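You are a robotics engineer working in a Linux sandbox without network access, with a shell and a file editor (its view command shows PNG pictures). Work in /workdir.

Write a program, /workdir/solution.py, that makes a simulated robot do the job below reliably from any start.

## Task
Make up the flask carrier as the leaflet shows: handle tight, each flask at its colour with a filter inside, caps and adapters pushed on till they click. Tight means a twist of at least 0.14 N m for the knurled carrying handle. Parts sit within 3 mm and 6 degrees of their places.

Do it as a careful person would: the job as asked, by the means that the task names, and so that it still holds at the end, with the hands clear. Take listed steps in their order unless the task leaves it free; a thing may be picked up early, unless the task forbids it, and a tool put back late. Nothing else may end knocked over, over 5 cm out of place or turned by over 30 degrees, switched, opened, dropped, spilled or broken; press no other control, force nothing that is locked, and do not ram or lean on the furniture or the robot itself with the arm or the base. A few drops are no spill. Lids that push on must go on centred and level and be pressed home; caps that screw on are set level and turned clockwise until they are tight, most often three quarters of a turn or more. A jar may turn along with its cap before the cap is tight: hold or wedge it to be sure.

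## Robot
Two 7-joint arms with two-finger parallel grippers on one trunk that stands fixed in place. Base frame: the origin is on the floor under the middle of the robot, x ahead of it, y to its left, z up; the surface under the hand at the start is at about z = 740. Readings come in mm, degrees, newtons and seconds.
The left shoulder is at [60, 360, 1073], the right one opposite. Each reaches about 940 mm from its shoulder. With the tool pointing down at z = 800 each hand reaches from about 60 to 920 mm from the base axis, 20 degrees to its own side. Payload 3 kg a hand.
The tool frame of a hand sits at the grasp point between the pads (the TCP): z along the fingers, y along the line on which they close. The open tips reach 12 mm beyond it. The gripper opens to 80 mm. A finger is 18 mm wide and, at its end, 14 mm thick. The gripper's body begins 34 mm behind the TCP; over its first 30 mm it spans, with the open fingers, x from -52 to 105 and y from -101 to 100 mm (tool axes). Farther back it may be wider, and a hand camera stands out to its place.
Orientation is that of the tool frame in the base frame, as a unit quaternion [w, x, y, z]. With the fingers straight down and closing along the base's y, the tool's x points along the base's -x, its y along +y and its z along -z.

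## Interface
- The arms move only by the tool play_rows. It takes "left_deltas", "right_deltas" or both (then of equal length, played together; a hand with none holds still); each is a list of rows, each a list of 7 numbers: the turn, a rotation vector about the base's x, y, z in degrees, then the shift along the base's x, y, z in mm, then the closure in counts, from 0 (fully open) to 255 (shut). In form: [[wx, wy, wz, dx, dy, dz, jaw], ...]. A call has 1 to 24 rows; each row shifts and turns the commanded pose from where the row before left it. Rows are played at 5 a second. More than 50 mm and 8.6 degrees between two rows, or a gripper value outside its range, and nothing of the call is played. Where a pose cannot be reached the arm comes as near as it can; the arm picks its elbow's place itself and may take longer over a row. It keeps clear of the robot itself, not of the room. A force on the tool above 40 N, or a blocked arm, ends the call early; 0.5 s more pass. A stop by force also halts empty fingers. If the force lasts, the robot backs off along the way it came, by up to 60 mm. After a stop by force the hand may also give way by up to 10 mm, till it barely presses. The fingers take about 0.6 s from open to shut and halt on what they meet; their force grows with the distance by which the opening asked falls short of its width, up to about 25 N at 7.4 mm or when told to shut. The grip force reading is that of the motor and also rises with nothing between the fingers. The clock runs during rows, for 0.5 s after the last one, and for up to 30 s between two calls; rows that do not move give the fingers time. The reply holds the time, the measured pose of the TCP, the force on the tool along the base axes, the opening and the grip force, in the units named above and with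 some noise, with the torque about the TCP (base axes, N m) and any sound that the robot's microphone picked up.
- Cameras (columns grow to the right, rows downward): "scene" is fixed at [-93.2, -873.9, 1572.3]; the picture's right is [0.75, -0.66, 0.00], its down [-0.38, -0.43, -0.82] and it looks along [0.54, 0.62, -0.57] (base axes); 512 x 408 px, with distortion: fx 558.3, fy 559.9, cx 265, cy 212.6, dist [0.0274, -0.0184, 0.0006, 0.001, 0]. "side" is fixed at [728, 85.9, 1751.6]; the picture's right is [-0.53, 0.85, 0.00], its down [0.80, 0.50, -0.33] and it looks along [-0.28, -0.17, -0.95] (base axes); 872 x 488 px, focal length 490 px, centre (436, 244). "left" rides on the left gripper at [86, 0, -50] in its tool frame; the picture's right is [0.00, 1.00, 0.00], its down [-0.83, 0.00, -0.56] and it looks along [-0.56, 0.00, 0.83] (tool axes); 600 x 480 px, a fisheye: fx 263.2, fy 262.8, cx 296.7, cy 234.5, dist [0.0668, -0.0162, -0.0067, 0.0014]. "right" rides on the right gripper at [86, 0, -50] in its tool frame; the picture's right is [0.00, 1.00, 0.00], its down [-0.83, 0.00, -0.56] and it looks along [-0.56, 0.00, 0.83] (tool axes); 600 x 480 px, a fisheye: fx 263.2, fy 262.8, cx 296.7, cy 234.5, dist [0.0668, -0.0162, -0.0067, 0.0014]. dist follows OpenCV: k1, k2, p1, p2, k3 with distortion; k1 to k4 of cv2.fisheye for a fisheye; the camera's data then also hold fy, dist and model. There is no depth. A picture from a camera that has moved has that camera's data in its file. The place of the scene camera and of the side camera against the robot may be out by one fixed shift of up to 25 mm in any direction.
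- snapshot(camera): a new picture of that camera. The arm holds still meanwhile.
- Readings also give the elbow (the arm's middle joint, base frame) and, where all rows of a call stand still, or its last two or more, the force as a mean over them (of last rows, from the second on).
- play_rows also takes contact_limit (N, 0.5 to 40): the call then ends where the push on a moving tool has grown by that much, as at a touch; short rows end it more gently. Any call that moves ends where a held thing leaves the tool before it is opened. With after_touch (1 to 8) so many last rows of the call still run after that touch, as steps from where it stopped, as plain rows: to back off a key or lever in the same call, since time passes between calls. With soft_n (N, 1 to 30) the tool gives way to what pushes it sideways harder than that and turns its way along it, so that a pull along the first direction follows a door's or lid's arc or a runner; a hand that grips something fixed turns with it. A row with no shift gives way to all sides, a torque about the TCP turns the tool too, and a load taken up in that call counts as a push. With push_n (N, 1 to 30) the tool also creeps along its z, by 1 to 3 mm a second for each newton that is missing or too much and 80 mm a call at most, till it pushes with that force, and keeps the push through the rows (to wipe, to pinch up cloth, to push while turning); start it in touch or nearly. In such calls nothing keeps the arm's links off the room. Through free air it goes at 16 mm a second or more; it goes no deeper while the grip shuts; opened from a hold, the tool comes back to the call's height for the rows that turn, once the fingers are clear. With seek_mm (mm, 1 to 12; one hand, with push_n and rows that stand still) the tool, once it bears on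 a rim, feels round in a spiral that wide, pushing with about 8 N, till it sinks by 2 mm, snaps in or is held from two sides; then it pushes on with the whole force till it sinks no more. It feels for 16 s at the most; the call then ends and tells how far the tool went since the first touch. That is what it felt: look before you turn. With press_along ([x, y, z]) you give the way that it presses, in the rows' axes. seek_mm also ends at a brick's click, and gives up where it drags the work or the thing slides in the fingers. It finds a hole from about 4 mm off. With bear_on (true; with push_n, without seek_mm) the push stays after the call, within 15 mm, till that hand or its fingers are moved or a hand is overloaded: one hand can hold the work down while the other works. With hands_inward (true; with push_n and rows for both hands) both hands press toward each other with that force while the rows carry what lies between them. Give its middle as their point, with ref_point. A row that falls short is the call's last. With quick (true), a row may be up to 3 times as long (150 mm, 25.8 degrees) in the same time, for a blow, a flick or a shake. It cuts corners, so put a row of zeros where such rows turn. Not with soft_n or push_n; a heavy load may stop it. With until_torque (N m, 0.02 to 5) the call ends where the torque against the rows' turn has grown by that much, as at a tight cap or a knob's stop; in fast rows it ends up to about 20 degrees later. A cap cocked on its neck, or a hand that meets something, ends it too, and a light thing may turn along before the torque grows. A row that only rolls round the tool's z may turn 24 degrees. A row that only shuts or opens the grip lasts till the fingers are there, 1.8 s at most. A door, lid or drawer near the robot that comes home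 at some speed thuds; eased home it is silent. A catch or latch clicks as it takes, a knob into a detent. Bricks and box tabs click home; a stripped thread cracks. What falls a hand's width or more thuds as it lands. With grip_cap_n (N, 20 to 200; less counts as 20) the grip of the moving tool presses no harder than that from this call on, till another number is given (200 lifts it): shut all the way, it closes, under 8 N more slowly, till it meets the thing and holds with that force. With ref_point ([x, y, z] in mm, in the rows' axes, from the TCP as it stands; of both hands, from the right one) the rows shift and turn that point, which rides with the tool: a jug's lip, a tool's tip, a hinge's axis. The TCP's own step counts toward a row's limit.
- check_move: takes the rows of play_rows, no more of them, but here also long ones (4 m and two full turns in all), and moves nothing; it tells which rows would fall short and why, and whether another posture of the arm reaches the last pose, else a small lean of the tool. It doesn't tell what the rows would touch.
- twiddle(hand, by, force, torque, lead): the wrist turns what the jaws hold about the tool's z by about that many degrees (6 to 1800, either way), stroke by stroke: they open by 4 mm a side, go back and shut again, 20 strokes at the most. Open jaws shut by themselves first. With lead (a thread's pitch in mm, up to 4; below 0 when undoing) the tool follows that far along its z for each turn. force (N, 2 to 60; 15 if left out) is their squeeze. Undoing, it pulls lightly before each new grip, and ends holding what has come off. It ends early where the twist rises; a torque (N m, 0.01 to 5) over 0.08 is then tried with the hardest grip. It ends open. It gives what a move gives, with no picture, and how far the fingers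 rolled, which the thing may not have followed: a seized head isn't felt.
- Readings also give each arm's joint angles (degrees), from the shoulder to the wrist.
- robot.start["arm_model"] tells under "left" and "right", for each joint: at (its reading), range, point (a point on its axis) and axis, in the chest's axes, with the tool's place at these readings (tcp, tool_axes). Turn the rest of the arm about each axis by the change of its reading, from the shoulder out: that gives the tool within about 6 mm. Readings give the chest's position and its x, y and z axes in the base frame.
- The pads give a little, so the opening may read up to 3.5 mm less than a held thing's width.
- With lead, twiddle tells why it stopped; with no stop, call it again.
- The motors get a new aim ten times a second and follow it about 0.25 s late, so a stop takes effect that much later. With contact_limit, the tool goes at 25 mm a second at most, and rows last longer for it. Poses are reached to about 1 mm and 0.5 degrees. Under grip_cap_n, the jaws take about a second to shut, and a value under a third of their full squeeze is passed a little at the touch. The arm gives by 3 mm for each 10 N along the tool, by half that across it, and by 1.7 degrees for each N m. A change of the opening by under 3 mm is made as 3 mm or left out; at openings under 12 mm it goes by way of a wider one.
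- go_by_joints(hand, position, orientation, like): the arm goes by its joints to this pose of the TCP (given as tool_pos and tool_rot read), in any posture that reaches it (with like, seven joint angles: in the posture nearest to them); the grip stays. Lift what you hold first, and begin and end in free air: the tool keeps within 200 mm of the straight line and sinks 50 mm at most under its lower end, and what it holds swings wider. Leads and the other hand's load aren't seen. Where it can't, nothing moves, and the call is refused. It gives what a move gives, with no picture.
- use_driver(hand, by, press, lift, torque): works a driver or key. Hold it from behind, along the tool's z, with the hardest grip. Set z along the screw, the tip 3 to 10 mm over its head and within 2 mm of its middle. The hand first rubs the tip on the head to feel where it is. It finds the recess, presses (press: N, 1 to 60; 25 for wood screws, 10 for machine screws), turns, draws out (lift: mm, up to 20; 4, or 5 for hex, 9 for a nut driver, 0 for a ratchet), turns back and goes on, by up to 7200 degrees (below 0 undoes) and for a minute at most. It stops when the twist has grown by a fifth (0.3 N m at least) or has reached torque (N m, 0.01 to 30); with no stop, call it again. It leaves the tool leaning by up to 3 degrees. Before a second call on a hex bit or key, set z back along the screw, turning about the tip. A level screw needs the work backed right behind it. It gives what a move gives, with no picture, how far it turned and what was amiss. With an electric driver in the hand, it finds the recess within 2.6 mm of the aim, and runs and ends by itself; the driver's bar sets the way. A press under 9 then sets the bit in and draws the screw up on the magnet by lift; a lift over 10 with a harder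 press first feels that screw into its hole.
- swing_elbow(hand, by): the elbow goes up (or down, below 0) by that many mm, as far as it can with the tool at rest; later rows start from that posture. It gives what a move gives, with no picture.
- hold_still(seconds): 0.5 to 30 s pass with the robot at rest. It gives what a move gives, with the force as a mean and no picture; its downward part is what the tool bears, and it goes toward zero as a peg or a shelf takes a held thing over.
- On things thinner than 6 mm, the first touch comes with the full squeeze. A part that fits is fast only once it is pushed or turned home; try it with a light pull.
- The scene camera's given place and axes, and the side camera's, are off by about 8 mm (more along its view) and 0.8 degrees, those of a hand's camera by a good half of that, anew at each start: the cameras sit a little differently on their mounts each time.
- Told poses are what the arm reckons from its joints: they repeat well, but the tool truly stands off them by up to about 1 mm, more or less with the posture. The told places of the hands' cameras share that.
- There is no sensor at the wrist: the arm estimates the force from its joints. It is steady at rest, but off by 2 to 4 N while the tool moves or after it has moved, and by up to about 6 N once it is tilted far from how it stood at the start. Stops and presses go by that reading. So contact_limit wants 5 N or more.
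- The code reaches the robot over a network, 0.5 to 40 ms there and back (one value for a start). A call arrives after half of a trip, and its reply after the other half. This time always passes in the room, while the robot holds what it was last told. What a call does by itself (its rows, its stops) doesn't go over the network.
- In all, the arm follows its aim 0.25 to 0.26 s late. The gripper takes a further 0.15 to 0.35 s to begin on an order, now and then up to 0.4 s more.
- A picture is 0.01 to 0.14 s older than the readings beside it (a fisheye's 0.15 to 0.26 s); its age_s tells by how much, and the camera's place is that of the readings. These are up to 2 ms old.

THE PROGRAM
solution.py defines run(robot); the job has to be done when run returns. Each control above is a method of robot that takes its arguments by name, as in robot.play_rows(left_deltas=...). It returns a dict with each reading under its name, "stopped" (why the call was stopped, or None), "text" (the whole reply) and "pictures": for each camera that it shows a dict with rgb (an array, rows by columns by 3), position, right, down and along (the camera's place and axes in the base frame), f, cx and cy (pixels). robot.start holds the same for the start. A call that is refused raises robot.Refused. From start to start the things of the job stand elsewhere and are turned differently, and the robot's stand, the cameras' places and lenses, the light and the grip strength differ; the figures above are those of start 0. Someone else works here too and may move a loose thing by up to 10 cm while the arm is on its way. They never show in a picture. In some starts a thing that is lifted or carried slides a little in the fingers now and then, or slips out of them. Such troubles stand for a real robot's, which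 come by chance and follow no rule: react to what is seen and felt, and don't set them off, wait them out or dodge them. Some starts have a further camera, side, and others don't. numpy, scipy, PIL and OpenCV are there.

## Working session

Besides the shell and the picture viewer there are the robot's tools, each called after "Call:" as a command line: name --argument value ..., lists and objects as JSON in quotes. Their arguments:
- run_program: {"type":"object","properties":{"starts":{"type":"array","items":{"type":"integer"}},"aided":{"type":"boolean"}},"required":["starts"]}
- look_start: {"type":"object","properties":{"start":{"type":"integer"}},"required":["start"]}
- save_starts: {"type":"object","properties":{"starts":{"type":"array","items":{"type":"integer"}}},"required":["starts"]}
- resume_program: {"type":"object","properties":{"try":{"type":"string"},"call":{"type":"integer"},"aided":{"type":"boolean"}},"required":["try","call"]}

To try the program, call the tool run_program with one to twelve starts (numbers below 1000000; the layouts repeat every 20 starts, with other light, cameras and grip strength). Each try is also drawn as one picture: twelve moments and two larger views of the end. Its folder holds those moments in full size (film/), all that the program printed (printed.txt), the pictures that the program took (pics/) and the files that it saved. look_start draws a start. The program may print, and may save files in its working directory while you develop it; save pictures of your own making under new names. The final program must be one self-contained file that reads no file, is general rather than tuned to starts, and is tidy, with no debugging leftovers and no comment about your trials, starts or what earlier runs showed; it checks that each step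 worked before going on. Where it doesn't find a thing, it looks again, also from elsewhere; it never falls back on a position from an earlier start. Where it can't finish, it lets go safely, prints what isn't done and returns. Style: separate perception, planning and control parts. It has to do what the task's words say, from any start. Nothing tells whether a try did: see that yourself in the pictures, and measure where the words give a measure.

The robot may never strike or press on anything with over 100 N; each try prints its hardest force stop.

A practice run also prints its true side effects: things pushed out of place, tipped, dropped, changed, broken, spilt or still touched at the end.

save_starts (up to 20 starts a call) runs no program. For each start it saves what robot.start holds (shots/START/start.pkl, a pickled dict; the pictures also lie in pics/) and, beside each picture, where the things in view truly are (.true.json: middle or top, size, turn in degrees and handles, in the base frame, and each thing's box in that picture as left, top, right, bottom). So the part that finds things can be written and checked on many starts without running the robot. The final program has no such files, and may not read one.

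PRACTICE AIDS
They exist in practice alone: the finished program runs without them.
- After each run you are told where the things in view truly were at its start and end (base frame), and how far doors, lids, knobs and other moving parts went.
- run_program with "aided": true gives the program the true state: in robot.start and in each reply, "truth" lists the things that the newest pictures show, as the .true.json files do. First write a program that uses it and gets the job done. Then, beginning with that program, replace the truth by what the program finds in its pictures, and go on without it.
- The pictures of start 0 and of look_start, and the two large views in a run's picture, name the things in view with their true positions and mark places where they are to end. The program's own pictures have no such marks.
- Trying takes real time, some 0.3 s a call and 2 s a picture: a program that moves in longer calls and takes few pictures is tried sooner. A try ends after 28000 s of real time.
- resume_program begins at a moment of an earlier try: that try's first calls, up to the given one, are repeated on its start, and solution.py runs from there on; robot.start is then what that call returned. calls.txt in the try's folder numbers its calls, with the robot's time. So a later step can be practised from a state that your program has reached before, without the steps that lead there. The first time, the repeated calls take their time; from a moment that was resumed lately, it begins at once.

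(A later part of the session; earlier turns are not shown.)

```bash
cd /workdir && cat src/e_planning.py
```

```text
# ======================================================================================
# Planning
# ======================================================================================

SIDES = {"left": 1.0, "right": -1.0}
STANDOFF = 60.0  # a grasp is looked at from this far back along the tool


class Reach:
    """How far an arm's joints stay from their ends at a tool pose, in the best posture with the elbow up."""

    def __init__(self, side, model, chest):
        points, axes, tcp = np.array(model["point"]), np.array(model["axis"]), np.array(model["tcp"])
        tool_z, forearm = unit(tcp - points[6]), points[4] - points[3]
        self.shoulder = points[1] + chest
        self.upper, self.fore = np.linalg.norm(points[3] - points[1]), np.linalg.norm(forearm)
        self.kink = np.radians(angle_between(forearm, axes[4] * np.sign(axes[4] @ forearm)))
        self.length, self.offset = (tcp - points[5]) @ tool_z, np.linalg.norm(np.cross(tcp - points[5], tool_z))
        low, high = model["range"][6]
        rolls = np.tile(np.linspace(low, high, 42), 2)[:, None]  # each roll of the hand leaves two postures
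        self.branch = np.repeat([-1, 1], 42)[:, None]
        self.rolls, self.roll_margin = np.radians(rolls) * np.sign(axes[6] @ tool_z), np.minimum(rolls - low, high - rolls)

    def solve(self, tools):
        """For poses of the tool: the margin in degrees (below 0 is out of reach), the wrists and the elbows."""
        def dot(a, b):
            return np.sum(a * b, axis=-1, keepdims=True)
        x, y, z, tcp = (tools[:, None, :3, column] for column in range(4))
        out = np.sin(self.rolls) * y - np.cos(self.rolls) * x
        wrist = tcp - self.length * z - self.offset * out
        span = np.linalg.norm(wrist - self.shoulder, axis=-1, keepdims=True)
        along = (wrist - self.shoulder) / span
        dip = np.arccos(np.clip((span ** 2 + self.fore ** 2 - self.upper ** 2) / (2 * span * self.fore), -1, 1))
        share = np.cos(dip + self.kink) / np.hypot(dot(z, along), dot(out, along))
        bend = np.arctan2(dot(out, along), dot(z, along)) + self.branch * np.arccos(np.clip(share, -1, 1))
        forearm = np.cos(bend) * z + np.sin(bend) * out
        bulge = unit(dot(forearm, along) * along - forearm)
        swivel = angle_between(bulge, Z - along[..., 2:] * along)[..., None]
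        wring = angle_between(np.cross(out, z), np.cross(bulge, along))[..., None]
        margins = np.min(np.broadcast_arrays(
            self.roll_margin - swivel / 2, 95 - np.abs(wrap(np.degrees(bend), 62) - 62), 135 - wring, 70 - 1.5 * swivel,
            np.where(np.abs(share) > 1.02, -90, 90),
            (self.upper + self.fore - 12 - span) / 2 - swivel / 4, (span - 230) / 2 - swivel / 4), axis=0)[..., 0]
        best = np.arange(len(tools)), np.argmax(np.minimum(margins, 40) - swivel[..., 0] / 10, axis=1)
        elbow = wrist - self.fore * (along * np.cos(dip) - bulge * np.sin(dip))
        return margins[best], wrist[best], elbow[best]

    def margin(self, *tools):
        return self.solve(np.array(tools))[0].min()

    def balls(self, tool):
        """Middles of balls of 65 mm radius that cover the wrist and the forearm."""
        _, wrist, elbow = self.solve(tool[None])
        return np.linspace(wrist[0], elbow[0], 5)


def corners_of(boxes, grow=0.0):
    return np.array([[box.low - grow, box.high + grow] for box in boxes])


HAND_BULK = corners_of(HAND_BODY + [HAND_CAMERA], 2.0)
HAND_SKIN = np.vstack([box.skin(12.0) for box in HAND_BODY + [HAND_CAMERA]])


def hand_boxes(opening, swept=0.0):
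    """The hand's boxes as pairs of corners; swept covers its way back along the tool too."""
    boxes = np.vstack([corners_of(fingers(opening)), HAND_BULK])
    boxes[:, 0, 2] -= swept
    return boxes


def hand_skin(tool, opening):
    return apply(tool, np.vstack([HAND_SKIN] + [box.skin(4.0) for box in fingers(opening)]))


def lowest_point(boxes, T):
    return T[2, 3] + (boxes * T[2, :3]).min(axis=1).sum(axis=1).min()


def gap(boxes, T, cloud, bench=True):
    """The least distance (at most 30) from boxes at a pose to a cloud of points and to the bench."""
    local, least = (cloud - T[:3, 3]) @ T[:3, :3], 30.0
    local = local[((local > boxes[:, 0].min(axis=0) - least) & (local < boxes[:, 1].max(axis=0) + least)).all(axis=1)]
    if len(local):
        outside = np.maximum(boxes[:, 0, None] - local, local - boxes[:, 1, None])
        least = min(least, (np.linalg.norm(np.maximum(outside, 0), axis=2) + np.minimum(outside.max(axis=2), 0)).min())
    return min(least, lowest_point(boxes, T) - TABLE_Z) if bench else least


def sight_gap(eye, target, cloud):
    """How near the points of a cloud come to the line of sight, short of the target's own surroundings."""
    way, length = unit(target - eye), np.linalg.norm(target - eye)
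    offsets = cloud[np.linalg.norm(cloud - target, axis=1) > 35] - eye
    return np.linalg.norm(offsets - np.clip(offsets @ way, 0, length - 35)[:, None] * way, axis=1).min(initial=np.inf)


def backed(tool, distance):
    return shifted(tool, -distance * tool[:3, 2])


def between(start, end, count, laps=0):
    """Poses from start to end: the lean of the tool and its turn round the vertical change evenly."""
    def split(T):
        lean = swing(-Z, T[:3, 2])
        return rotation_vector(lean), heading((lean.T @ T[:3, :3] @ DOWN)[:, 0])
    (lean0, yaw0), (lean1, yaw1) = split(start), split(end)
    yaw = wrap(yaw1 - yaw0)
    yaw -= 360 * laps * np.sign(yaw)
    return [pose(start[:3, 3] + part * (end[:3, 3] - start[:3, 3]),
                 turn(lean0 + part * (lean1 - lean0), 1.0) @ turn(Z, yaw0 + part * yaw) @ DOWN)
            for part in np.linspace(0, 1, count + 1)[1:]]


@dataclass
class Grasp:
    side: str
    grip: Grip
    tool: np.ndarray  # the tool's pose in the base frame
    opening: float
    cost: float


# The costs of the detours that may follow a grasp.
HANDING_COST, MOVING_COST, HANDING_TWICE_COST, SLIDING_COST, VAGUE_COST = 10.0, 26.0, 32.0, 36.0, 70.0


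class Planner:
    """Chooses grasps, viewpoints and ways that the arms reach and that keep clear of the things."""

    def __init__(self, scene, arms):
        self.scene, self.arms = scene, arms
        self.shunned = []  # tool poses at which a grasp has failed, or that an arm did not get to

    def distrust(self, *tools):
        """The cost of trying poses like those that have failed."""
        return 8.0 * sum(close(tool, failed, 80, 18) for tool in tools for failed in self.shunned)

    def cloud(self, *without):
        return np.vstack([np.empty((0, 3))] + [thing.skin for thing in self.scene.things(*without)])

    def other_arm(self, side):
        """Points on the other arm's hand and forearm."""
        arm = self.arms[other(side)]
        ball = 65 * unit(Box((-1, 1), (-1, 1), (-1, 1)).skin(0.6))
        return np.vstack([hand_skin(arm.pose, arm.opening)] + [middle + ball for middle in arm.reach.balls(arm.pose)])

    def room(self, side, tool, boxes, cloud):
        """The least distance from a hand and its forearm to a cloud and to the bench."""
        least = gap(boxes, tool, cloud)
        balls = self.arms[side].reach.balls(tool)
        high = cloud[cloud[:, 2] > balls[:, 2].min() - 100]
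        if len(high):
            least = min(least, np.linalg.norm(high - balls[:, None], axis=2).min() - 65)
        return min(least, balls[:, 2].min() - 65 - TABLE_Z)

    def _ranked(self, side, tools, costs, judge, present=None, least=6.0, most=np.inf):
        """Those of some tool poses that are in reach by the least margin and that the judge lets pass, the cheapest first.

        The judge gets a pose's index and gives None, or a further cost with a finding. Yields the whole cost and that
        finding, as long as it is below the most. Turning away from the present pose, or else from facing ahead, costs too.
        """
        reach, tools = self.arms[side].reach, np.array(tools).reshape(-1, 4, 4)
        leans = angle_between(tools[:, :3, 2], -Z)
        chosen, queue = np.flatnonzero(leans < 65), []
        if len(chosen):
            margins = np.minimum(reach.solve(tools[chosen])[0], reach.solve(pose(70 * Z) @ tools[chosen])[0])
            for i, margin in zip(chosen[margins > least], margins[margins > least]):
                ahead = turn(Z, heading(tools[i, :3, 3] - reach.shoulder)) @ DOWN if present is None else present[:3, :3]
                turned = np.degrees(np.arccos(np.clip((np.sum(tools[i, :3, :3] * ahead) - 1) / 2, -1, 1)))
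                cost = costs[i] + (leans[i] / 30) ** 2 + max(0, 35 - margin) / 8 + max(0, 14 - margin)
                cost += turned / (90 if present is None else 25)
                heapq.heappush(queue, (cost, i, None))
        while queue and queue[0][0] < most:
            cost, i, verdict = heapq.heappop(queue)
            if verdict:
                yield cost, verdict[1]
            elif verdict := judge(i):
                heapq.heappush(queue, (cost + verdict[0] + self.distrust(tools[i]), i, verdict))

    def grasps(self, side, thing, grips, present=None, most=np.inf):
        """The grasps on a part as it lies, the best first. Grips is a dict of the grips to try with a cost for each."""
        own, cloud = thing.skin, self.cloud(thing)
        cloud = cloud[np.linalg.norm(cloud - thing.middle, axis=1) < 450]
        near = cloud[np.linalg.norm(cloud - thing.middle, axis=1) < 130]
        options = [(grip, tool) for grip in grips for tool in grip.tools(thing.pose)]

        def judge(i):
            grip, tool = options[i]
            shut, verdicts = corners_of(fingers(grip.width + 1)), []
            if gap(shut, tool, near) < 0.5 or gap(shut, tool, own, False) < -1.8 or gap(HAND_BULK, tool, cloud[::5]) < -0.5:
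                return None
            lifted = min(gap(hand_boxes(grip.width), shifted(tool, rise * Z), cloud) for rise in (15, 35, 60))
            for play in grip.plays:
                boxes = hand_boxes(grip.width + play, STANDOFF)
                room = min(lifted, self.room(side, backed(tool, 4.0), boxes, cloud))
                if room > -0.5 and gap(boxes, tool, near) > -0.5 and gap(boxes, tool, own, False) > 0.5:
                    verdicts.append((60 / (room + 1.5) ** 2 + (grip.plays[0] - play) / 4, (grip, tool, grip.width + play)))
                    if room > 4:
                        break
            return min(verdicts, key=lambda verdict: verdict[0], default=None)

        costs = [grip.cost + grips[grip] for grip, _ in options]
        for cost, finding in self._ranked(side, [tool for _, tool in options], costs, judge, present, most=most):
            yield Grasp(side, *finding, cost)

    def seating(self, side, kind, colour, held, width, present=None, least=1.0):
        """The cost and the best tool pose at which a part held like this (its pose in the tool frame) is seated.

        A round part keeps the heading that it has at the present pose of the tool, if that is given.
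        """
        cloud, goal = self.cloud(*self.scene.stack(colour)), self.scene.goal(kind, colour)
        spins = [0.0] if kind is ADAPTER_KIND else np.arange(0.0, 360, 15)
        if present is not None and kind is not ADAPTER_KIND:
            now = present @ held
            spins = [heading((swing(now[:3, 2], Z) @ now[:3, :3])[:, 0]) - heading(goal[:3, 0])]
        tools = [goal @ pose(R=turn(Z, spin)) @ inverse(held) for spin in spins]

        def judge(i):
            room = min([self.room(side, tools[i], hand_boxes(width + 9, STANDOFF), cloud)]
                       + [gap(hand_boxes(width), shifted(tools[i], rise * Z), cloud) for rise in (15, 35, 60)])
            sight = sight_gap(apply(tools[i], HAND_CAMERA_AT) + (kind.entry + 12) * Z, goal[:3, 3] + kind.entry * Z, cloud)
            return (10 / room + max(0, 30 - sight) / 6, tools[i]) if room > 1 else None

        return next(self._ranked(side, tools, np.zeros(len(tools)), judge, present, least), None)

    def seatable(self, kind, colour):
        """For each hand, the grips with which it can seat a part, with the costs of that."""
        found = {side: {grip: self.seating(side, kind, colour, inverse(grip.tools()[0]), grip.width, least=7.0)
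                        for grip in kind.seating_grips} for side in SIDES}
        return {side: {grip: seating[0] for grip, seating in found[side].items() if seating} for side in SIDES}

    def retaking(self, thing, colour, sides=tuple(SIDES), present=None):
        """The best grasp on a part in its place with which it can be set straight there, or None."""
        def straightens(grasp):
            return self.seating(grasp.side, thing.kind, colour, inverse(grasp.tool) @ thing.pose, grasp.grip.width, grasp.tool)
        seatable = self.seatable(thing.kind, colour)
        grasps = [next(filter(straightens, self.grasps(side, thing, seatable[side], present)), None) for side in sides]
        return min(filter(None, grasps), key=lambda grasp: grasp.cost, default=None)

    def plan(self, thing, seatable, sides=tuple(SIDES), present=None, final=False):
        """The grasp that best brings a loose part on toward its place, or None.

        The part may go there straight or by way of the other hand. Unless final, it may also be laid in the open to be
        taken anew, go to the other hand and back, or be slid out of a narrow place.
        """
        kind, best, most = thing.kind, None, np.inf
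        every_grip, passing_grips = dict.fromkeys(kind.grips, 0.0), dict.fromkeys(kind.passing_grips, 0.0)

        def can_hand_over(grasp):
            return self.handing(grasp.side, thing, inverse(grasp.tool) @ thing.pose, grasp.grip, seatable[other(grasp.side)])

        def can_hand_twice(grasp):
            return self.handing(grasp.side, thing, inverse(grasp.tool) @ thing.pose, grasp.grip, passing_grips)

        def can_move(grasp):
            return self.setting_down(grasp.side, thing, inverse(grasp.tool) @ thing.pose, grasp.grip, seatable)

        def can_slide(grasp):
            return self.sliding(grasp.side, thing, grasp.tool)

        def can_loosen(grasp):
            return self.loosening(grasp.side, thing, grasp.tool)

        ways = [(0.0, side, seatable[side], None, 1) for side in sides]
        ways += [(HANDING_COST + min(seatable[other(side)].values()), side, passing_grips, can_hand_over, 20)
                 for side in sides if seatable[other(side)]]
        if not final:
            cramped = kind.presses and not thing.in_hole and not self.lies_open(thing, 0 * Z)
            presses = dict.fromkeys(kind.presses if cramped else (), 0.0)
            ways += [(MOVING_COST, side, every_grip, can_move, 6) for side in sides]
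            ways += [(HANDING_TWICE_COST, side, every_grip, can_hand_twice, 12) for side in sides if seatable[side]]
            ways += [(SLIDING_COST, side, presses, can_slide, 12) for side in sides]
            ways += [(VAGUE_COST, side, every_grip, None, 1) for side in sides]
            ways += [(VAGUE_COST + 10, side, presses, can_loosen, 12) for side in sides]
        for detour, side, grips, works, tries in ways:
            for grasp in itertools.islice(self.grasps(side, thing, grips, present, most - detour), tries * (detour < most)):
                if works is None or works(grasp) is not None:
                    grasp.cost += detour
                    best, most = grasp, grasp.cost
                    break
        return best

    def handing(self, side, thing, held, grip, new_grips):
        """The giving hand's pose and the other hand's grasp for a hand-over to one of some grips (with costs), or None."""
        taker, options, cloud = other(side), [], self.cloud(thing)
        giver = inverse(held)  # all is first worked out in the part's frame
        giver_skin = np.vstack([hand_skin(backed(giver, back), grip.width + 10) for back in (0, 25)])
        for new_grip in sorted(new_grips, key=lambda new: new.cost + new_grips[new])[:8]:
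            for tool in new_grip.tools():
                room = gap(hand_boxes(new_grip.width + 14, STANDOFF), tool, giver_skin, False)
                if room > 2.5 and angle_between(tool[:3, 2], giver[:3, 2]) > 55:
                    options += [(new_grip.cost + new_grips[new_grip] + 10 / room + cost, new_grip, T @ giver, T @ tool)
                                for cost, T in self._meetings(side, giver, tool)]
        for cost, new_grip, giving, taking in sorted(options, key=lambda option: option[0] + self.distrust(*option[2:]))[:40]:
            apart = np.linalg.norm(self.arms[side].reach.balls(giving)[:, None] - self.arms[taker].reach.balls(taking), axis=2)
            if apart.min() > 170 and min(gap(hand_boxes(40), T, cloud) for T in (giving, taking)) > 20:
                return giving, Grasp(taker, new_grip, taking, new_grip.width + 14, cost)
        return None

    def _meetings(self, side, giver, taker):
        """Poses of the part over the bench, with their costs, at which both hands reach it, each from its own side."""
        place = np.array([max(500.0, self.scene.bench()[0, 0] + 70), 0.0, 1020.0])
        inward = unit(SIDES[side] * (taker[:3, 2] - giver[:3, 2]))
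        onward = unit(taker[:3, 2] + giver[:3, 2] + 0.01 * giver[:3, 0])
        onward = unit(onward - onward @ inward * inward)
        own = np.column_stack([np.cross(onward, inward), inward, -onward])
        turns = [turn(Z, yaw) @ turn(Y, -pitch) @ own.T for yaw in (-30, 0, 30) for pitch in (-40, -20, 0, 20, 40)]
        poses = np.array([pose(place - R @ taker[:3, 3], R) for R in turns])
        margins = np.minimum(self.arms[side].reach.solve(poses @ giver)[0], self.arms[other(side)].reach.solve(poses @ taker)[0])
        return [(max(0, 50 - margin) / 6, T) for margin, T in zip(margins, poses) if margin > 10]

    def open_places(self, cloud):
        """Points, well apart, on free stretches of the bench among the fixtures and on the tray, with how free they are."""
        scene = self.scene
        places = scene.resting_places(scene.bench() + ((50, 0), (-70, 0)), 10.0)
        free = np.zeros(len(places))
        for level in (TABLE_Z, TABLE_Z + SHEET):
            here = places[:, 2] == level
            others = np.vstack([places[~here], cloud[cloud[:, 2] > level + 1]] + [thing.skin for thing in [scene.mat] if thing])
            free[here] = np.minimum(cKDTree(others[:, :2]).query(places[here, :2])[0], 80)
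        kept = []
        for i in np.argsort(-free):
            if free[i] > 35 and all(np.linalg.norm(places[i] - places[j]) > 70 for j in kept):
                kept.append(i)
        return places[kept], free[kept]

    def setting_down(self, side, thing, held, grip, seatable=None, anyhow=False):
        """The tool pose at which a held part lies in the open, so that it can go on from there if seatable is given.

        With anyhow it is stood there just as it hangs, even if it will topple.
        """
        cloud, rest, options, costs = self.cloud(thing), DOWN @ held[:3, :3], [], []
        if not anyhow and thing.kind.rests[0] is UPRIGHT and abs(rest[2, 2]) > 0.6:
            rest = swing(rest[:, 2] * np.sign(rest[2, 2]), Z) @ rest
        elif not anyhow:
            rest = toppled(thing.shape, pose(R=rest), lambda points: 0.0)[:3, :3]
        boxes, (places, frees) = hand_boxes(grip.width + 18), self.open_places(cloud)
        shoulders = np.array([arm.reach.shoulder for arm in self.arms.values()])
        for (spot, place), R in itertools.product(enumerate(places), yaws(45)):
            T = resting_on(thing.shape, R @ rest, place)
            drop = 1 + max(0.0, place[2] - lowest_point(boxes, T @ inverse(held)))
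            if drop < 12:
                options.append((spot, T, shifted(T @ inverse(held), drop * Z)))
                costs.append((80 - frees[spot]) / 10 + np.linalg.norm(shoulders - place, axis=1).max() / 100 + drop)
        tries = np.zeros(len(places))

        def judge(i):
            spot, T, tool = options[i]
            laid = Thing(thing.shape, T, thing.kind)
            around = cloud[cloud[:, 2] > laid.skin[:, 2].min()]
            if tries[spot] > 2 or tries.sum() > 20 or np.linalg.norm(laid.skin - thing.skin, axis=1).max() < 20:
                return None
            if len(around) and cKDTree(laid.skin).query(around, distance_upper_bound=10)[0].min() < 10:
                return None
            if self.room(side, backed(tool, 5.0), hand_boxes(grip.width + 18, STANDOFF), around) < 4:
                return None
            tries[spot] += 1
            return (0.0, tool) if seatable is None or self.plan(laid, seatable, final=True) else None

        best = next(self._ranked(side, [tool for *_, tool in options], costs, judge), None)

    def slides(self, side, thing, tool):
        """Yields the ways along which a part that is pressed at this tool pose can be slid, the easiest first.

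        Each has its cost, the room round the part at its end, and its level steps.
        """
        scene, cloud, skin, boxes = self.scene, self.cloud(thing), thing.skin[::3], hand_boxes(1.0)
        cloud = cloud[np.linalg.norm(cloud - thing.middle, axis=1) < 500]
        tree, tall = cKDTree(cloud[cloud[:, 2] > skin[:, 2].min() + 1]), cloud[cloud[:, 2] > TABLE_Z + SHEET + 1]

        def buried(shift):
            return sum(other.holds(skin + shift + 2.5 * Z).sum() for other in scene.things(thing)
                       if np.linalg.norm(other.middle - thing.middle - shift) < other.shape.reach + thing.shape.reach)

        def room(shift):
            return min(gap(boxes, shifted(tool, shift - sunk * Z), tall, False) for sunk in (0, SHEET))

        def passable(shift):
            return (scene.overhang(skin + shift) <= overhang and self.arms[side].reach.margin(shifted(tool, shift)) > -1
                    and room(shift) > least_room and buried(shift) <= most_buried)

        least_room, most_buried, overhang = min(4.0, room(0 * Z) - 0.5), buried(0 * Z), scene.overhang(skin)
        queue, seen = [(0.0, (0, 0), np.empty((0, 3)))], {(0, 0)}
        while queue:
            cost, cell, steps = heapq.heappop(queue)
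            free = tree.query(skin + steps.sum(axis=0))[0].min()
            yield cost, free, steps
            for step in itertools.product((-1, 0, 1), repeat=2):
                onward, way = tuple(np.add(cell, step)), np.vstack([steps, (8.0 * step[0], 8.0 * step[1], 0)])
                if onward not in seen and np.hypot(*onward) < 30:
                    seen.add(onward)
                    if passable(way.sum(axis=0)):
                        heapq.heappush(queue, (cost + np.linalg.norm(way[-1]) * (1 + 12 / (free + 2)), onward, way))

    def sliding(self, side, thing, tool):
        """The level steps that slide a pressed part to where it can be gripped, or None."""
        tried = [0 * Z]
        for cost, free, steps in self.slides(side, thing, tool):
            if free > max(12, 42 - cost / 15) and np.linalg.norm(tried - steps.sum(axis=0), axis=1).min() > 24:
                tried.append(steps.sum(axis=0))
                if self.lies_open(thing, tried[-1]):
                    return steps
                if len(tried) > 12:
                    break
        return None

    def loosening(self, side, thing, tool):
        """The level steps that slide a pressed part to where it has the most room, or None if that is hardly more."""
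        ways = list(itertools.islice(self.slides(side, thing, tool), 300))
        _, free, steps = max(ways, key=lambda way: way[1] - way[0] / 40)
        return steps if free > ways[0][1] + 6 else None

    def lies_open(self, thing, shift):
        """Whether there would be ample room to grip a part after a level shift."""
        before, grips = thing.pose, dict.fromkeys(thing.kind.grips, 0.0)
        thing.pose = toppled(thing.shape, shifted(before, shift), self.scene.surface) if shift.any() else before
        found = any(next(self.grasps(side, thing, grips, most=9.0), None) for side in SIDES)
        thing.pose = before
        return found

    def viewpoint(self, side, target, distance, yaw, slant, lowest=0.0):
        """A tool pose from which the camera looks at a target about as asked, with a clear sight if it can be; or None."""
        cloud, arm = np.vstack([self.cloud(), self.other_arm(side)]), self.arms[side]
        tall = cloud[cloud[:, 2] > target[2] + 60]
        for clear, further, veer in itertools.product((22, 0), (0, 25, 50, 90, 140), (0, 25, -25, 50, -50)):
            R = turn(Z, yaw + veer) @ turn(Y, max(0.0, 22 - slant)) @ DOWN
            eye = target + (distance + further) * turn(Z, yaw + veer) @ turn(Y, -slant) @ Z
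            tool = pose(eye - R @ HAND_CAMERA_AT, R)
            if (tool[2, 3] >= lowest and sight_gap(eye, target, tall) >= clear and arm.reach.margin(tool) > 8
                    and self.room(side, tool, self._load(side), cloud) > 15):
                return tool
        return None

    def _load(self, side):
        """The boxes of a hand as it is now, with what it holds."""
        arm = self.arms[side]
        if arm.part is None:
            return hand_boxes(80.0)
        skins = [apply(arm.held, solid.skin(4.0)) for solid in arm.part.shape.solids]
        return np.vstack([hand_boxes(arm.opening), [[skin.min(axis=0), skin.max(axis=0)] for skin in skins]])

    @staticmethod
    def _from_under(tool, boxes, cloud):
        """The pose beside a given one from which the way up is clear: the same, unless something hangs over it."""
        best, most, need = tool, -np.inf, min(9.0, gap(boxes, tool, cloud, False) - 1)
        rises = np.arange(12, cloud[:, 2].max() - lowest_point(boxes, tool), 12)
        for aside in [0 * Z, *(length * way for length in (20, 45, 80) for way in spokes(Z, 1.0, 1.0))]:
            way = [*np.linspace(0.2 * aside, aside, 5), *(aside + rise * Z for rise in rises)]
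            room = min(gap(boxes, shifted(tool, shift), cloud, False) for shift in way)
            if room > most + 1 or room > need:
                best, most = shifted(tool, aside), room
            if room > need:
                break
        return best

    def routes(self, side, end, opening=None):
        """Clear ways, the hand turning one way round and then the other.

        Each has legs of poses: straight there, or aside, up, across, down and aside again. A long way passes over the
        height of all loose things, since they may have been moved.
        """
        arm = self.arms[side]
        start, things = arm.pose, self.cloud(arm.part)
        cloud = np.vstack([things, self.other_arm(side)])
        boxes = self._load(side) if arm.part or opening is None else np.vstack([hand_boxes(opening), hand_boxes(arm.opening)])
        ends = min(self.room(side, T, boxes, cloud) for T in (start, end))
        feet = [self._from_under(T, boxes, things) if len(things) else T for T in (start, end)]
        top, far = max(start[2, 3], end[2, 3]), np.linalg.norm((end - start)[:2, 3]) > 100
        floor = max((thing.skin[:, 2].max() for thing in self.scene.loose), default=TABLE_Z) if far else TABLE_Z
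        for laps in sorted((0, 1), key=lambda laps: -min(arm.reach.margin(*between(start, end, 24, laps)), 3.0)):
            for height in [None] + list(np.arange(top, max(top, 1130) + 1, 20)):
                over = [start, end] if height is None else [shifted(T, (height - T[2, 3]) * Z) for T in feet]
                count = 2 + int(np.linalg.norm(over[1][:3, 3] - over[0][:3, 3]) / 20
                                + np.linalg.norm(rotation_vector(end[:3, :3] @ start[:3, :3].T)) / 8) + 24 * laps
                across = between(*over, count, laps)
                need = min(14.0, ends - 1) if height is None and count < 5 else 14.0
                if all(min(lowest_point(boxes, T) - floor, self.room(side, T, boxes, cloud)) > need for T in across[:-1]):
                    yield [across] if height is None else [[feet[0]], [over[0]], across, [feet[1]], [end]]
                    break


def other(side):
    return "left" if side == "right" else "right"
```

```bash
cd /workdir && cat src/f_control.py src/g_job.py
```

```text
# ======================================================================================
# Control
# ======================================================================================

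STILL = np.zeros(6)  # a row that does not move
GIVE = 0.3  # mm by which the arm gives along the tool for each newton
TIGHT = 0.14  # N m
PINCH = 4.0  # mm by which the fingers are asked to close on a soft part; more would make it too oval to go on
PROBES = np.diff(np.vstack([0 * X] + [radius * spokes(Z, radius, 1.6) for radius in (1.5, 3.0, 4.5)]), axis=0)


class Setback(Exception):
    """A move or a step did not end as planned."""


class NoWay(Setback):
    """There is no clear way along which an arm gets to a pose."""


class Slip(Setback):
    """A part has slipped out of the hand."""


class Bump(Setback):
    """A move was stopped because the hand ran into something."""


class Link:
    """The robot, with its newest readings."""

    def __init__(self, robot):
        self.robot, self.readings = robot, robot.start

    def call(self, control, **arguments):
        try:
            self.readings = getattr(self.robot, control)(**arguments)
        except self.robot.Refused as refusal:
            raise Setback(f"the robot refused {control}: {refusal}") from refusal
        return self.readings["stopped"]


def rows_along(start, poses, stride):
    """Rows of turn and shift that lead from one pose through others, gently at both ends."""
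    path = np.array([start, *poses])
    places, turns = path[:, :3, 3], Rotation.from_matrix(path[:, :3, :3])
    efforts = np.maximum(np.linalg.norm(np.diff(places, axis=0), axis=1) / stride,
                         np.degrees((turns[1:] * turns[:-1].inv()).magnitude()) / 7.5)
    marks = np.cumsum([0, *(efforts + 1e-6)])
    paces = np.ones(int(np.ceil(marks[-1] + 1.2)) if marks[-1] > 0.2 else 1)
    paces[[0, -1]] = 0.4
    stations = np.minimum(np.cumsum([0, *paces]) / paces.sum() * marks[-1], marks[-1])
    places = np.column_stack([np.interp(stations, marks, column) for column in places.T])
    turns = Slerp(marks, turns)(stations)
    return list(np.hstack([(turns[1:] * turns[:-1].inv()).as_rotvec(degrees=True), np.diff(places, axis=0)]))


class Arm:
    """One arm with its hand and its camera. While it holds a part, held is that part's pose in the tool frame."""

    def __init__(self, link, side):
        start = link.readings
        self.link, self.side = link, side
        self.reach = Reach(side, start["arm_model"][side], np.array(start["chest position"]))
        self.camera = Camera(start["pictures"][side])
        self.jaw, self.easy_posture = 0, self.reading("joint angles").tolist()
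        self.part = self.grip = self.held = None

    def reading(self, name):
        return np.array(self.link.readings[f"{self.side}_{name}"], float)

    @property
    def pose(self):
        return pose(self.reading("tool_pos"), Rotation.from_quat(np.roll(self.reading("tool_rot"), -1)).as_matrix())

    @property
    def opening(self):
        return float(self.reading("gripper_width"))

    @property
    def slack(self):
        """Whether the fingers have got to an opening at which they should bear on a part, and feel nothing."""
        return self.jaw < 255 and self.reading("finger_force") < 1.5

    def look(self):
        picture = self.link.robot.snapshot(camera=self.side)["pictures"][self.side]
        return View(self.camera, picture, self.pose, self.opening)

    def play(self, steps, **options):
        """Plays rows of turn and shift, and keeps track of the part in the hand. Gives why they were stopped, or None."""
        for first in range(0, len(steps), 24):
            rows = [[*map(float, step), self.jaw] for step in steps[first:first + 24]]
            stopped = self.link.call("play_rows", **{self.side + "_deltas": rows}, **options)
            if self.part:
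                self.part.pose = self.pose @ self.held
                if stopped:
                    self.link.call("hold_still", seconds=0.8)
                if self.slack:
                    self.shut()
                if self.opening < 0.5 * self.grip.width:
                    self.part = None
                    raise Slip("the part slipped out of the hand")
            if stopped:
                return stopped
        return None

    def can_follow(self, legs):
        """Whether the robot reckons that the arm, as it stands now, gets along these legs."""
        path = [self.pose] + [T for leg in legs for T in leg[::-1 - len(leg) // 20][::-1]]
        rows = [[*map(float, (*rotation_vector(B[:3, :3] @ A[:3, :3].T), *(B - A)[:3, 3])), self.jaw]
                for A, B in zip(path, path[1:])]
        return f"{self.side} hand would fall short" not in self.link.robot.check_move(**{self.side + "_deltas": rows})

    def unwind(self, end):
        """Rises to the height of a pose in free air, and goes there by its joints, into an easy posture."""
        self.play(rows_along(self.pose, [shifted(self.pose, (end[2, 3] - self.pose[2, 3]) * Z)], 35.0) + [STILL])
        self.link.call("go_by_joints", hand=self.side, position=end[:3, 3].tolist(), like=self.easy_posture,
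                       orientation=np.roll(Rotation.from_matrix(end[:3, :3]).as_quat(), 1).tolist())
        self.play([STILL])

    def follow(self, legs, stride=45.0):
        """Goes along legs, each a list of poses, and makes sure that the last pose is reached."""
        stride, start, end, steps = min(stride, 35.0) if self.part else stride, self.pose, legs[-1][-1], []
        for leg in legs:
            if not close(start, leg[-1], 0.2, 0.1):
                steps += rows_along(start, leg, stride)
                start = leg[-1]
        stopped = self.play(steps + [STILL])
        if not stopped and not close(self.pose, end, 3, 1.5):
            stopped = self.play(rows_along(self.pose, [end], 15.0) + [STILL])
        if stopped and "left the tool" not in stopped:
            raise Bump(f"the {self.side} hand ran into something")
        if stopped or not close(self.pose, end, 3, 1.5):
            raise Setback(f"the {self.side} arm did not get there: {stopped or 'it fell short'}")

    def move(self, end, stride=25.0):
        self.follow([[end]], stride)

    def settle(self, end):
        """Goes to a pose close by, as exactly as the arm can."""
        for _ in range(3):
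            if not close(self.pose, end, 0.45, 0.25):
                self.move(end, 15.0)

    def creep(self, end):
        """Goes slowly to a pose, or till the hand touches something. Gives by how much it falls short."""
        way = unit(end[:3, 3] - self.pose[:3, 3])
        self.play(rows_along(self.pose, [end], 8.0) + [STILL], contact_limit=8.0)
        return (end[:3, 3] - self.pose[:3, 3]) @ way

    def set_jaws(self, opening):
        """Asks for an opening; the fingers follow during the next rows."""
        self.jaw = int(round(255 * (1 - min(opening, 80.0) / 80)))

    def shut(self, opening=0.0):
        """Shuts the fingers to an opening, and all the way if they feel nothing there."""
        self.set_jaws(opening)
        if self.play([STILL] * 3):
            self.play([STILL] * 3)
        if self.slack:
            self.shut()

    def let_go(self, opening):
        self.part = None
        self.set_jaws(opening)
        self.play([STILL] * 3)

    def take(self, part, grasp):
        """From the standoff, goes round a part and shuts the fingers on it."""
        standoff = backed(grasp.tool, STANDOFF)
        self.set_jaws(grasp.opening)
        self.move(standoff)
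        self.move(backed(grasp.tool, 28.0))
        self.settle(backed(grasp.tool, 28.0))
        short = self.creep(grasp.tool)
        end = backed(grasp.tool, short) if short > 1.2 else grasp.tool
        if short < 2.5:
            self.move(end)
            self.shut(grasp.grip.width - PINCH if part.kind.soft else 0.0)
            if (-9.0 if part.kind.soft else -5.0) < self.opening - grasp.grip.width < 3.5:
                self.part, self.grip, self.held = part, grasp.grip, inverse(end) @ part.pose
                return
        found = f"the fingers shut to {self.opening:.0f} mm" if short < 2.5 else f"the hand touched {short:.0f} mm early"
        self.let_go(grasp.opening)
        self.move(standoff)
        raise Setback(found)

    def slide(self, tool, steps):
        """From the standoff, sets the shut fingertips on a part and slides it by some level steps. Gives how far it went."""
        self.move(backed(tool, STANDOFF))
        self.move(backed(tool, 14.0))
        self.creep(tool)
        on_top, start = self.creep(shifted(self.pose, -9 * Z)) > 1, self.pose
        for first in range(0, len(steps), 3):
            rows = [STILL] * 2 + [np.array([0, 0, 0, *step / 2]) for step in steps[first:first + 3] for _ in range(2)]
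            on_top = on_top and not self.play(rows, push_n=8.0, press_along=[0, 0, -1], contact_limit=18.0)
            on_top = on_top and self.pose[2, 3] > tool[2, 3] - 11
        way = (self.pose - start)[:3, 3] * (1, 1, 0)
        self.move(shifted(self.pose, 8 * Z), 8.0)
        self.move(backed(self.pose, STANDOFF))
        return way

    def feel(self, *shifts):
        """Goes by some small shifts. Gives the upward force on the tool there."""
        self.play([np.array([0, 0, 0, *shift]) for shift in shifts] + [STILL, STILL])
        return self.reading("mean force")[2]

    def lower(self, depth, entry, lowest, force):
        """Feeds the held part step by step toward its seat, which lies so deep below.

        It ends where the part is as low as asked or bears with the force asked. Where the part fails to enter, it is
        lifted and tried at spots ever farther round. Gives the height over the seat, whether the part clicked
        there, and the load, which is then taken off again.
        """
        seat, clicked, probes = self.pose[2, 3] - depth, False, list(PROBES)
        unloaded, load = self.feel(-1.5 * Z), 0.0
        for _ in range(60 + len(probes)):
            height = self.pose[2, 3] - seat
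            entering = height > entry - 4
            bears = load > min(force, 8.0 if entering else 14.0 if clicked else force)
            if height < lowest + 0.4 or (bears and not (entering and probes)):
                break
            if bears:
                lift = GIVE * load + 2
                load = self.feel(lift * Z, 0 * Z, probes.pop(0), 0 * Z, -lift / 2 * Z, -lift / 2 * Z) - unloaded
            else:
                step = 1.2 if load > 7 or height < max(lowest, 0) + 4 else 2.0 if entering or load > 4 else 3.5
                load = self.feel(-min(step, height - lowest) * Z) - unloaded
            clicked |= "snap" in self.link.readings.get("heard", "") and self.pose[2, 3] - seat < 8
        if load > 3:
            self.feel(GIVE * (load - 2) * Z)
        return height, clicked, load

    def twist_felt(self, count, enough=np.inf):
        """The torque about the vertical during some small clockwise turns, which end early once it is high enough."""
        readings = []
        while len(readings) < 3 or (len(readings) < count and np.mean(readings[-3:]) < enough):
            self.play([np.array([0, 0, -1.2, 0, 0, 0]), STILL])
            readings.append(self.reading("torque")[2])
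        return np.mean(readings[-4:])

    def screw_down(self):
        """Turns the held handle clockwise till it bears well over the twist that counts as tight. True if it does."""
        opening, self.part = self.grip.width + 12, None
        for _ in range(4):
            if self.link.call("twiddle", hand=self.side, by=900, force=20, torque=0.2, lead=1.5):
                idle = self.twist_felt(5)
                self.shut()
                borne = self.twist_felt(8, idle + 2 * TIGHT) - idle
                self.let_go(opening)
                if borne > 1.5 * TIGHT:
                    return True
        return False


# ======================================================================================
# The job
# ======================================================================================

STEPS = ([(HANDLE_KIND, None)] + [(FLASK_KINDS[colour], colour) for colour in COLOURS]
         + [(kind, colour) for kind in (FILTER_KIND, CAP_KIND, ADAPTER_KIND) for colour in COLOURS])
ATTEMPTS, ADJUSTMENTS = 16, 3  # for each step
OVERVIEW = pose((520, 0, 1010), DOWN)
PARKED = {side: pose((400, 520 * sign, 1080), DOWN) for side, sign in SIDES.items()}


def step_name(kind, colour):
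    return f"{kind.name} at {colour}" if colour else kind.name


class Job:
    def __init__(self, robot):
        self.link = Link(robot)
        self.arms = {side: Arm(self.link, side) for side in SIDES}
        self.scene = Scene()
        self.planner = Planner(self.scene, self.arms)
        self.last_seen = {}  # by kind: where a part of it was when it went missing
        self.fastened, self.done = set(), set()  # the steps whose part is home, and those checked by eye too
        self.doubts = 0  # how often something has gone amiss with the part in the hand
        self.carrier_checked = False  # whether the carrier has been sought anew since that part was taken
        self.vain_searches = 0  # of the whole bench, in this step

    # ---- getting about

    def go(self, arm, end, opening=None):
        """Takes a hand along a clear way to a pose, and gives it an opening on the way."""
        def way():
            return next(filter(arm.can_follow, self.planner.routes(arm.side, end, opening)), None)
        if not (legs := way()):
            arm.unwind(shifted(PARKED[arm.side], 50 * Z))
            if not (legs := way()):
                self.planner.shunned.append(end)
                raise NoWay(f"no clear way for the {arm.side} hand")
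        try:
            if opening and len(legs) > 1 and opening > arm.opening + 5:
                arm.follow(legs[:2])
                legs = legs[2:]
            if opening:
                arm.set_jaws(opening)
            arm.follow(legs)
        except Bump:
            self.planner.shunned.append(end)
            arm.creep(shifted(arm.pose, 60 * Z))
            raise

    def park(self, arm):
        if not close(arm.pose, PARKED[arm.side], 10, 10):
            self.go(arm, PARKED[arm.side])

    def travel(self, arm, end, opening=None):
        """Takes a hand to a pose, with the other arm out of the way."""
        self.park(self.arms[other(arm.side)])
        self.go(arm, end, opening)

    def look_at(self, arm, target, distance, angles, lowest=0.0):
        """Views of a point from those of some directions, each a yaw and a slant, that the arm can take up."""
        self.park(self.arms[other(arm.side)])
        views = []
        for yaw, slant in angles:
            tool = self.planner.viewpoint(arm.side, target, distance, yaw, slant, lowest)
            if tool is not None:
                with contextlib.suppress(NoWay):
                    self.go(arm, tool, None if arm.part else 80.0)
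                    views.append(arm.look())
< truncated lines 324-412 >
..., grasp) for thing in things if (grasp := self.planner.plan(thing, seatable))]
        if options:
            return min(options, key=lambda option: option[1].cost)
        for thing in things:
            self.lose(thing)
        self.vain_searches += not things
        raise Setback("no way to take it was found" if things else "it was not found")

    def approach(self, kind, colour):
        """Chooses a loose part, and looks at it from close by. Gives it, with the grasp at whose standoff the hand is."""
        seatable = self.planner.seatable(kind, colour)
        thing, grasp = self.choose(kind, seatable)
        arm, views = self.arms[grasp.side], []
        if thing.tilt > 10:
            facing = heading(-grasp.tool[:3, 0])
            views = self.look_at(arm, thing.middle, 170, [(facing - 70 * np.sign(facing), 30)])
        for _ in range(3):
            self.travel(arm, backed(grasp.tool, STANDOFF), grasp.opening)
            views = views[:1] + [arm.look()]
            if not self.scene.confirm(thing, views):
                self.lose(thing)
                raise Setback("it is no longer where it was seen")
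            grasp = self.planner.plan(thing, seatable, [arm.side], arm.pose)
            if grasp is None:
                raise Setback("it lies otherwise than it seemed to")
            if close(backed(grasp.tool, STANDOFF), arm.pose, 12, 8):
                break
        else:
            self.travel(arm, backed(grasp.tool, STANDOFF), grasp.opening)
        return thing, grasp

    def pick(self, thing, grasp):
        """Takes a loose part and lifts it."""
        arm, self.doubts, self.carrier_checked = self.arms[grasp.side], 0, False
        self.lose(thing)
        try:
            arm.take(thing, grasp)
            out = shifted(arm.pose, 24 * (thing.pose[:3, 2] if thing.in_hole else Z))
            thing.in_hole = False
            arm.follow([[out, shifted(out, 30 * Z)]], 14.0)
        except Setback:
            self.planner.shunned.append(grasp.tool)
            raise

    def slide_out(self, thing, grasp):
        """Slides a loose part to where it can be gripped, and finds it there."""
        steps = self.planner.sliding(grasp.side, thing, grasp.tool)
        steps = self.planner.loosening(grasp.side, thing, grasp.tool) if steps is None else steps
        self.planner.shunned.append(grasp.tool)
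        way = self.arms[grasp.side].slide(grasp.tool, steps)
        thing.pose = shifted(thing.pose, way)
        self.lose(thing)

    def check_hold(self, arm, *views):
        """Corrects how the part sits in a hand by that hand's view, and maybe the other's. Gives by how much."""
        before = arm.part.skin
        self.scene.confirm_held(arm.part, arm.grip, *views)
        arm.held = inverse(arm.pose) @ arm.part.pose
        return np.linalg.norm(arm.part.skin - before, axis=1).max()

    def seating(self, arm, colour, present=None):
        """The tool pose at which the held part is in its place, or None if it is held in the wrong way for that."""
        kind = arm.part.kind
        found = arm.grip in kind.seating_grips and self.planner.seating(arm.side, kind, colour, arm.held, arm.grip.width, present)
        return found[1] if found else None

    def line_up(self, arm, colour, shown):
        """Brings the held part just over its place, looking at both on the way. Gives how deep below the seat lies.

        One view alone corrects the hold by a little only. More calls for showing the part, unless it has just been shown.
        """
        scene, part = self.scene, arm.part
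        support, tool = scene.support(part.kind, colour), self.seating(arm, colour)
        if tool is None:
            raise Setback("it has shifted in the hand")
        self.travel(arm, shifted(tool, (part.kind.entry + 45) * Z))
        for rise in (part.kind.entry + 12, part.kind.entry + 6):
            view, held = arm.look(), arm.held
            unsure = self.check_hold(arm, view) > 4
            if unsure:
                arm.held, part.pose = held, arm.pose @ held
            if not scene.confirm_carrier(view, [part]) and not self.carrier_checked:
                self.carrier_checked = True
                arm.move(shifted(arm.pose, 60 * Z))
                self.locate_carrier(arm, self.look_at(arm, scene.carrier.middle, 340, [(0, 15)], 1000))
                raise Setback("the carrier had to be sought anew")
            if support is not scene.carrier:
                scene.confirm_support(support, view, part)
            tool = self.seating(arm, colour, arm.pose)
            if tool is None or (unsure and not shown):
                arm.move(shifted(arm.pose, 40 * Z))
                raise Setback("it has shifted in the hand")
            if arm.creep(shifted(tool, rise * Z)) > 3:
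                arm.move(shifted(arm.pose, 40 * Z))
                raise Setback("something is in the way")
        arm.settle(shifted(tool, rise * Z))
        return arm.pose[2, 3] - tool[2, 3]

    def push_home(self, arm, colour, depth, extra_force=0.0):
        """Lowers the held part onto its seat and fastens it there. Gives at what height over the seat it has failed, or 0."""
        kind = arm.part.kind
        lowest, force, slack = {"rests": (kind.spare, 5.0, 2.5), "clicks": (-5.0, 20.0 + extra_force, 6.0),
                                "screws": (2.0, 3.5, 7.5)}[kind.fastening]
        height, clicked, load = arm.lower(depth, kind.entry, lowest, force)
        if not clicked and (height > max(lowest, 0) + slack or (height < -4 and load < 4)):
            return height
        if clicked or kind.fastening == "rests" or (kind.fastening == "screws" and arm.screw_down()):
            self.fastened.add((kind, colour))
        return 0.0

    def leave(self, arm, part, colour, height=0.0):
        """Lets go of a part at some height over its seat, and checks that it is there, sits rightly and is fast."""
        scene, step = self.scene, (part.kind, colour)
        arm.let_go(arm.grip.width + 9)
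        expected = part.pose = shifted(scene.goal(*step), height * Z)
        scene.seated[step] = part
        arm.move(backed(arm.pose, STANDOFF))
        views = [arm.look()]
        seen = scene.confirm_seated(part, views)
        if seen < PLAIN or scene.flaw(part, colour, 0.6):
            facing = heading(-arm.pose[:3, 0])
            views += self.look_at(arm, part.middle, 150, [(facing - side * np.sign(facing), 35) for side in (55, 110)])
            part.pose = expected
            seen = scene.confirm_seated(part, views)
        if seen < FAINT and (part.kind.fastening == "rests" or step not in self.fastened):
            self.fastened.discard(step)
            del scene.seated[step]
            raise Setback("it is not in its place")
        flaw = scene.flaw(part, colour) if step in self.fastened else "it is not fast yet"
        if flaw:
            raise Setback(flaw)
        self.done.add(step)

    def seat(self, arm, colour):
        """Puts the held part in its place. After a mishap, both cameras first look at how it is held.

        A push fit that sticks part way in is left there, to be taken anew: lifting it would pull out the flask.
        A part that slips just over its place is first sought there.
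        """
        shown = self.doubts and self.show(arm, dict.fromkeys(arm.part.kind.passing_grips, 0.0))
        if shown:
            helper = self.arms[other(arm.side)]
            helper.move(backed(helper.pose, 50))
        part, kind = arm.part, arm.part.kind
        try:
            depth = self.line_up(arm, colour, shown)
            hover, height = arm.pose, self.push_home(arm, colour, depth)
        except Slip:
            if np.linalg.norm((part.pose - self.scene.goal(kind, colour))[:2, 3]) < 15:
                self.leave(arm, part, colour, 0.0 if kind.fastening == "rests" else 0.6 * kind.entry)
            raise
        if height and not (kind.fastening == "clicks" and 0 < height < kind.entry - 5):
            arm.move(shifted(arm.pose, (hover[2, 3] + 10 - arm.pose[2, 3]) * Z), 10.0)
            raise Setback(f"it stuck {height:.0f} mm above its seat" if height > 0 else "it met nothing")
        self.leave(arm, part, colour, height)

    def adjust(self, kind, colour):
        """Takes a seated part anew, sets it straight and, unless it is fast, pushes or turns it home."""
        part = self.scene.seated[kind, colour]
        grasp = self.planner.retaking(part, colour)
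        if grasp is None:
            raise Setback("no way to take it again was found")
        arm = self.arms[grasp.side]
        self.travel(arm, backed(grasp.tool, STANDOFF), grasp.opening)
        self.scene.confirm_seated(part, [arm.look()])
        grasp = self.planner.retaking(part, colour, [arm.side], arm.pose) or grasp
        self.travel(arm, backed(grasp.tool, STANDOFF), grasp.opening)
        arm.take(part, grasp)
        height, loose = 0.0, kind.fastening == "rests"
        try:
            tool = self.seating(arm, colour, arm.pose)
            if tool is not None:
                depth = arm.pose[2, 3] - tool[2, 3] + 4.0 * loose
                arm.settle(shifted(tool, depth * Z))
                if loose or (kind, colour) not in self.fastened:
                    height = max(0.0, self.push_home(arm, colour, depth, extra_force=8.0))
        finally:
            self.leave(arm, part, colour, height)

    def show(self, giver, grips):
        """Holds the part out to the other hand, which comes close as if to take it in one of some grips (with costs).

        Both hands look at it. Gives the other hand's grasp, or None if there is no way to meet.
        """
        part, taker = giver.part, self.arms[other(giver.side)]
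        meeting = self.planner.handing(giver.side, part, giver.held, giver.grip, grips)
        if meeting is None:
            return None
        giving, grasp = meeting
        on_part = inverse(giving @ giver.held) @ grasp.tool
        self.travel(giver, giving)
        self.go(taker, backed(grasp.tool, STANDOFF + 50), grasp.opening)
        for back in (STANDOFF + 30, STANDOFF):
            taker.move(backed(part.pose @ on_part, back))
            self.check_hold(giver, giver.look(), taker.look())
        grasp.tool = part.pose @ on_part
        return grasp

    def hand_over(self, giver, grips):
        """Passes the held part to the other hand in one of some grips (with costs). False if there is no way to."""
        grasp, taker = self.show(giver, grips), self.arms[other(giver.side)]
        if grasp is None:
            return False
        try:
            taker.take(giver.part, grasp)
        except Setback:
            taker.move(backed(taker.pose, 50))
            raise
        giver.let_go(giver.grip.width + 30)
        giver.move(backed(giver.pose, STANDOFF))
        self.check_hold(taker, taker.look(), giver.look())
        giver.move(backed(giver.pose, 50))
        return True

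    def set_down(self, arm, seatable=None, anyhow=False):
        """Lays the held part down in the open; if seatable is given, so that it can go on. False if there is no way to."""
        tool = self.planner.setting_down(arm.side, arm.part, arm.held, arm.grip, seatable, anyhow)
        if tool is None:
            return False
        self.travel(arm, shifted(tool, 30 * Z))
        arm.creep(tool)
        part = arm.part
        arm.let_go(arm.grip.width + 18)
        part.pose = toppled(part.shape, part.pose, self.scene.surface)
        self.scene.loose.append(part)
        arm.move(backed(arm.pose, STANDOFF))
        return True

    def put_aside(self, arm):
        """Frees the hands of the held part, in the gentlest way that there is."""
        if self.set_down(arm):
            return
        if self.hand_over(arm, dict.fromkeys(arm.part.kind.passing_grips, 0.0)):
            arm = self.arms[other(arm.side)]
        if not (self.set_down(arm) or self.set_down(arm, anyhow=True)):
            raise Setback("no way to lay it down was found")

    def bring_on(self, arm, colour):
        """Seats the held part if its grip allows that, and else prepares a better grip."""
        kind = arm.part.kind
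        if self.doubts > 2:
            self.put_aside(arm)
        elif self.seating(arm, colour) is not None:
            self.seat(arm, colour)
        else:
            self.check_hold(arm, arm.look())
            seatable = self.planner.seatable(kind, colour)
            if not (self.hand_over(arm, seatable[other(arm.side)]) or self.set_down(arm, seatable)
                    or self.hand_over(arm, dict.fromkeys(kind.passing_grips, 0.0))):
                self.put_aside(arm)

    def attempt(self, kind, colour):
        """Takes a step a stage further."""
        if (kind, colour) in self.scene.seated:
            self.adjust(kind, colour)
            return
        arm = next((arm for arm in self.arms.values() if arm.part), None)
        if arm is None:
            thing, grasp = self.approach(kind, colour)
            if grasp.grip in kind.presses:
                self.slide_out(thing, grasp)
                return
            self.pick(thing, grasp)
            arm = self.arms[grasp.side]
        part = arm.part
        try:
            self.bring_on(arm, colour)
        except Setback:
            self.doubts += 1
            if not any(arm.part for arm in self.arms.values()) and part not in self.scene.things():
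                self.lose(part)
            raise

    def do_step(self, kind, colour):
        """Works on a step till it is done. A part that stays in doubt in its place is left for the report."""
        step, adjustments, self.vain_searches = (kind, colour), 0, 0
        self.planner.shunned.clear()
        for _ in range(ATTEMPTS):
            adjustments += step in self.scene.seated
            if step in self.done or adjustments > ADJUSTMENTS or self.vain_searches > 1:
                break
            try:
                self.attempt(kind, colour)
            except Setback as setback:
                print(f"{step_name(kind, colour)}: {setback}")
        if step not in self.scene.seated:
            raise Setback(f"the {step_name(kind, colour)} could not be put in place")

    def finish(self):
        """Lays down what is still held and takes both hands clear."""
        for action, arm in itertools.product((self.put_aside, self.park), self.arms.values()):
            try:
                if arm.part or action == self.park:
                    action(arm)
            except Setback as setback:
                print(f"While taking the {arm.side} hand clear: {setback}")


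def run(robot):
    job = Job(robot)
    try:
        job.survey()
        for step in STEPS:
            job.do_step(*step)
    except Setback as setback:
        print(f"Stopping: {setback}")
    job.finish()
    left = [step_name(*step) for step in STEPS if step not in job.done]
    print("Not done: " + ", ".join(left) if left else "The carrier is made up.")
```

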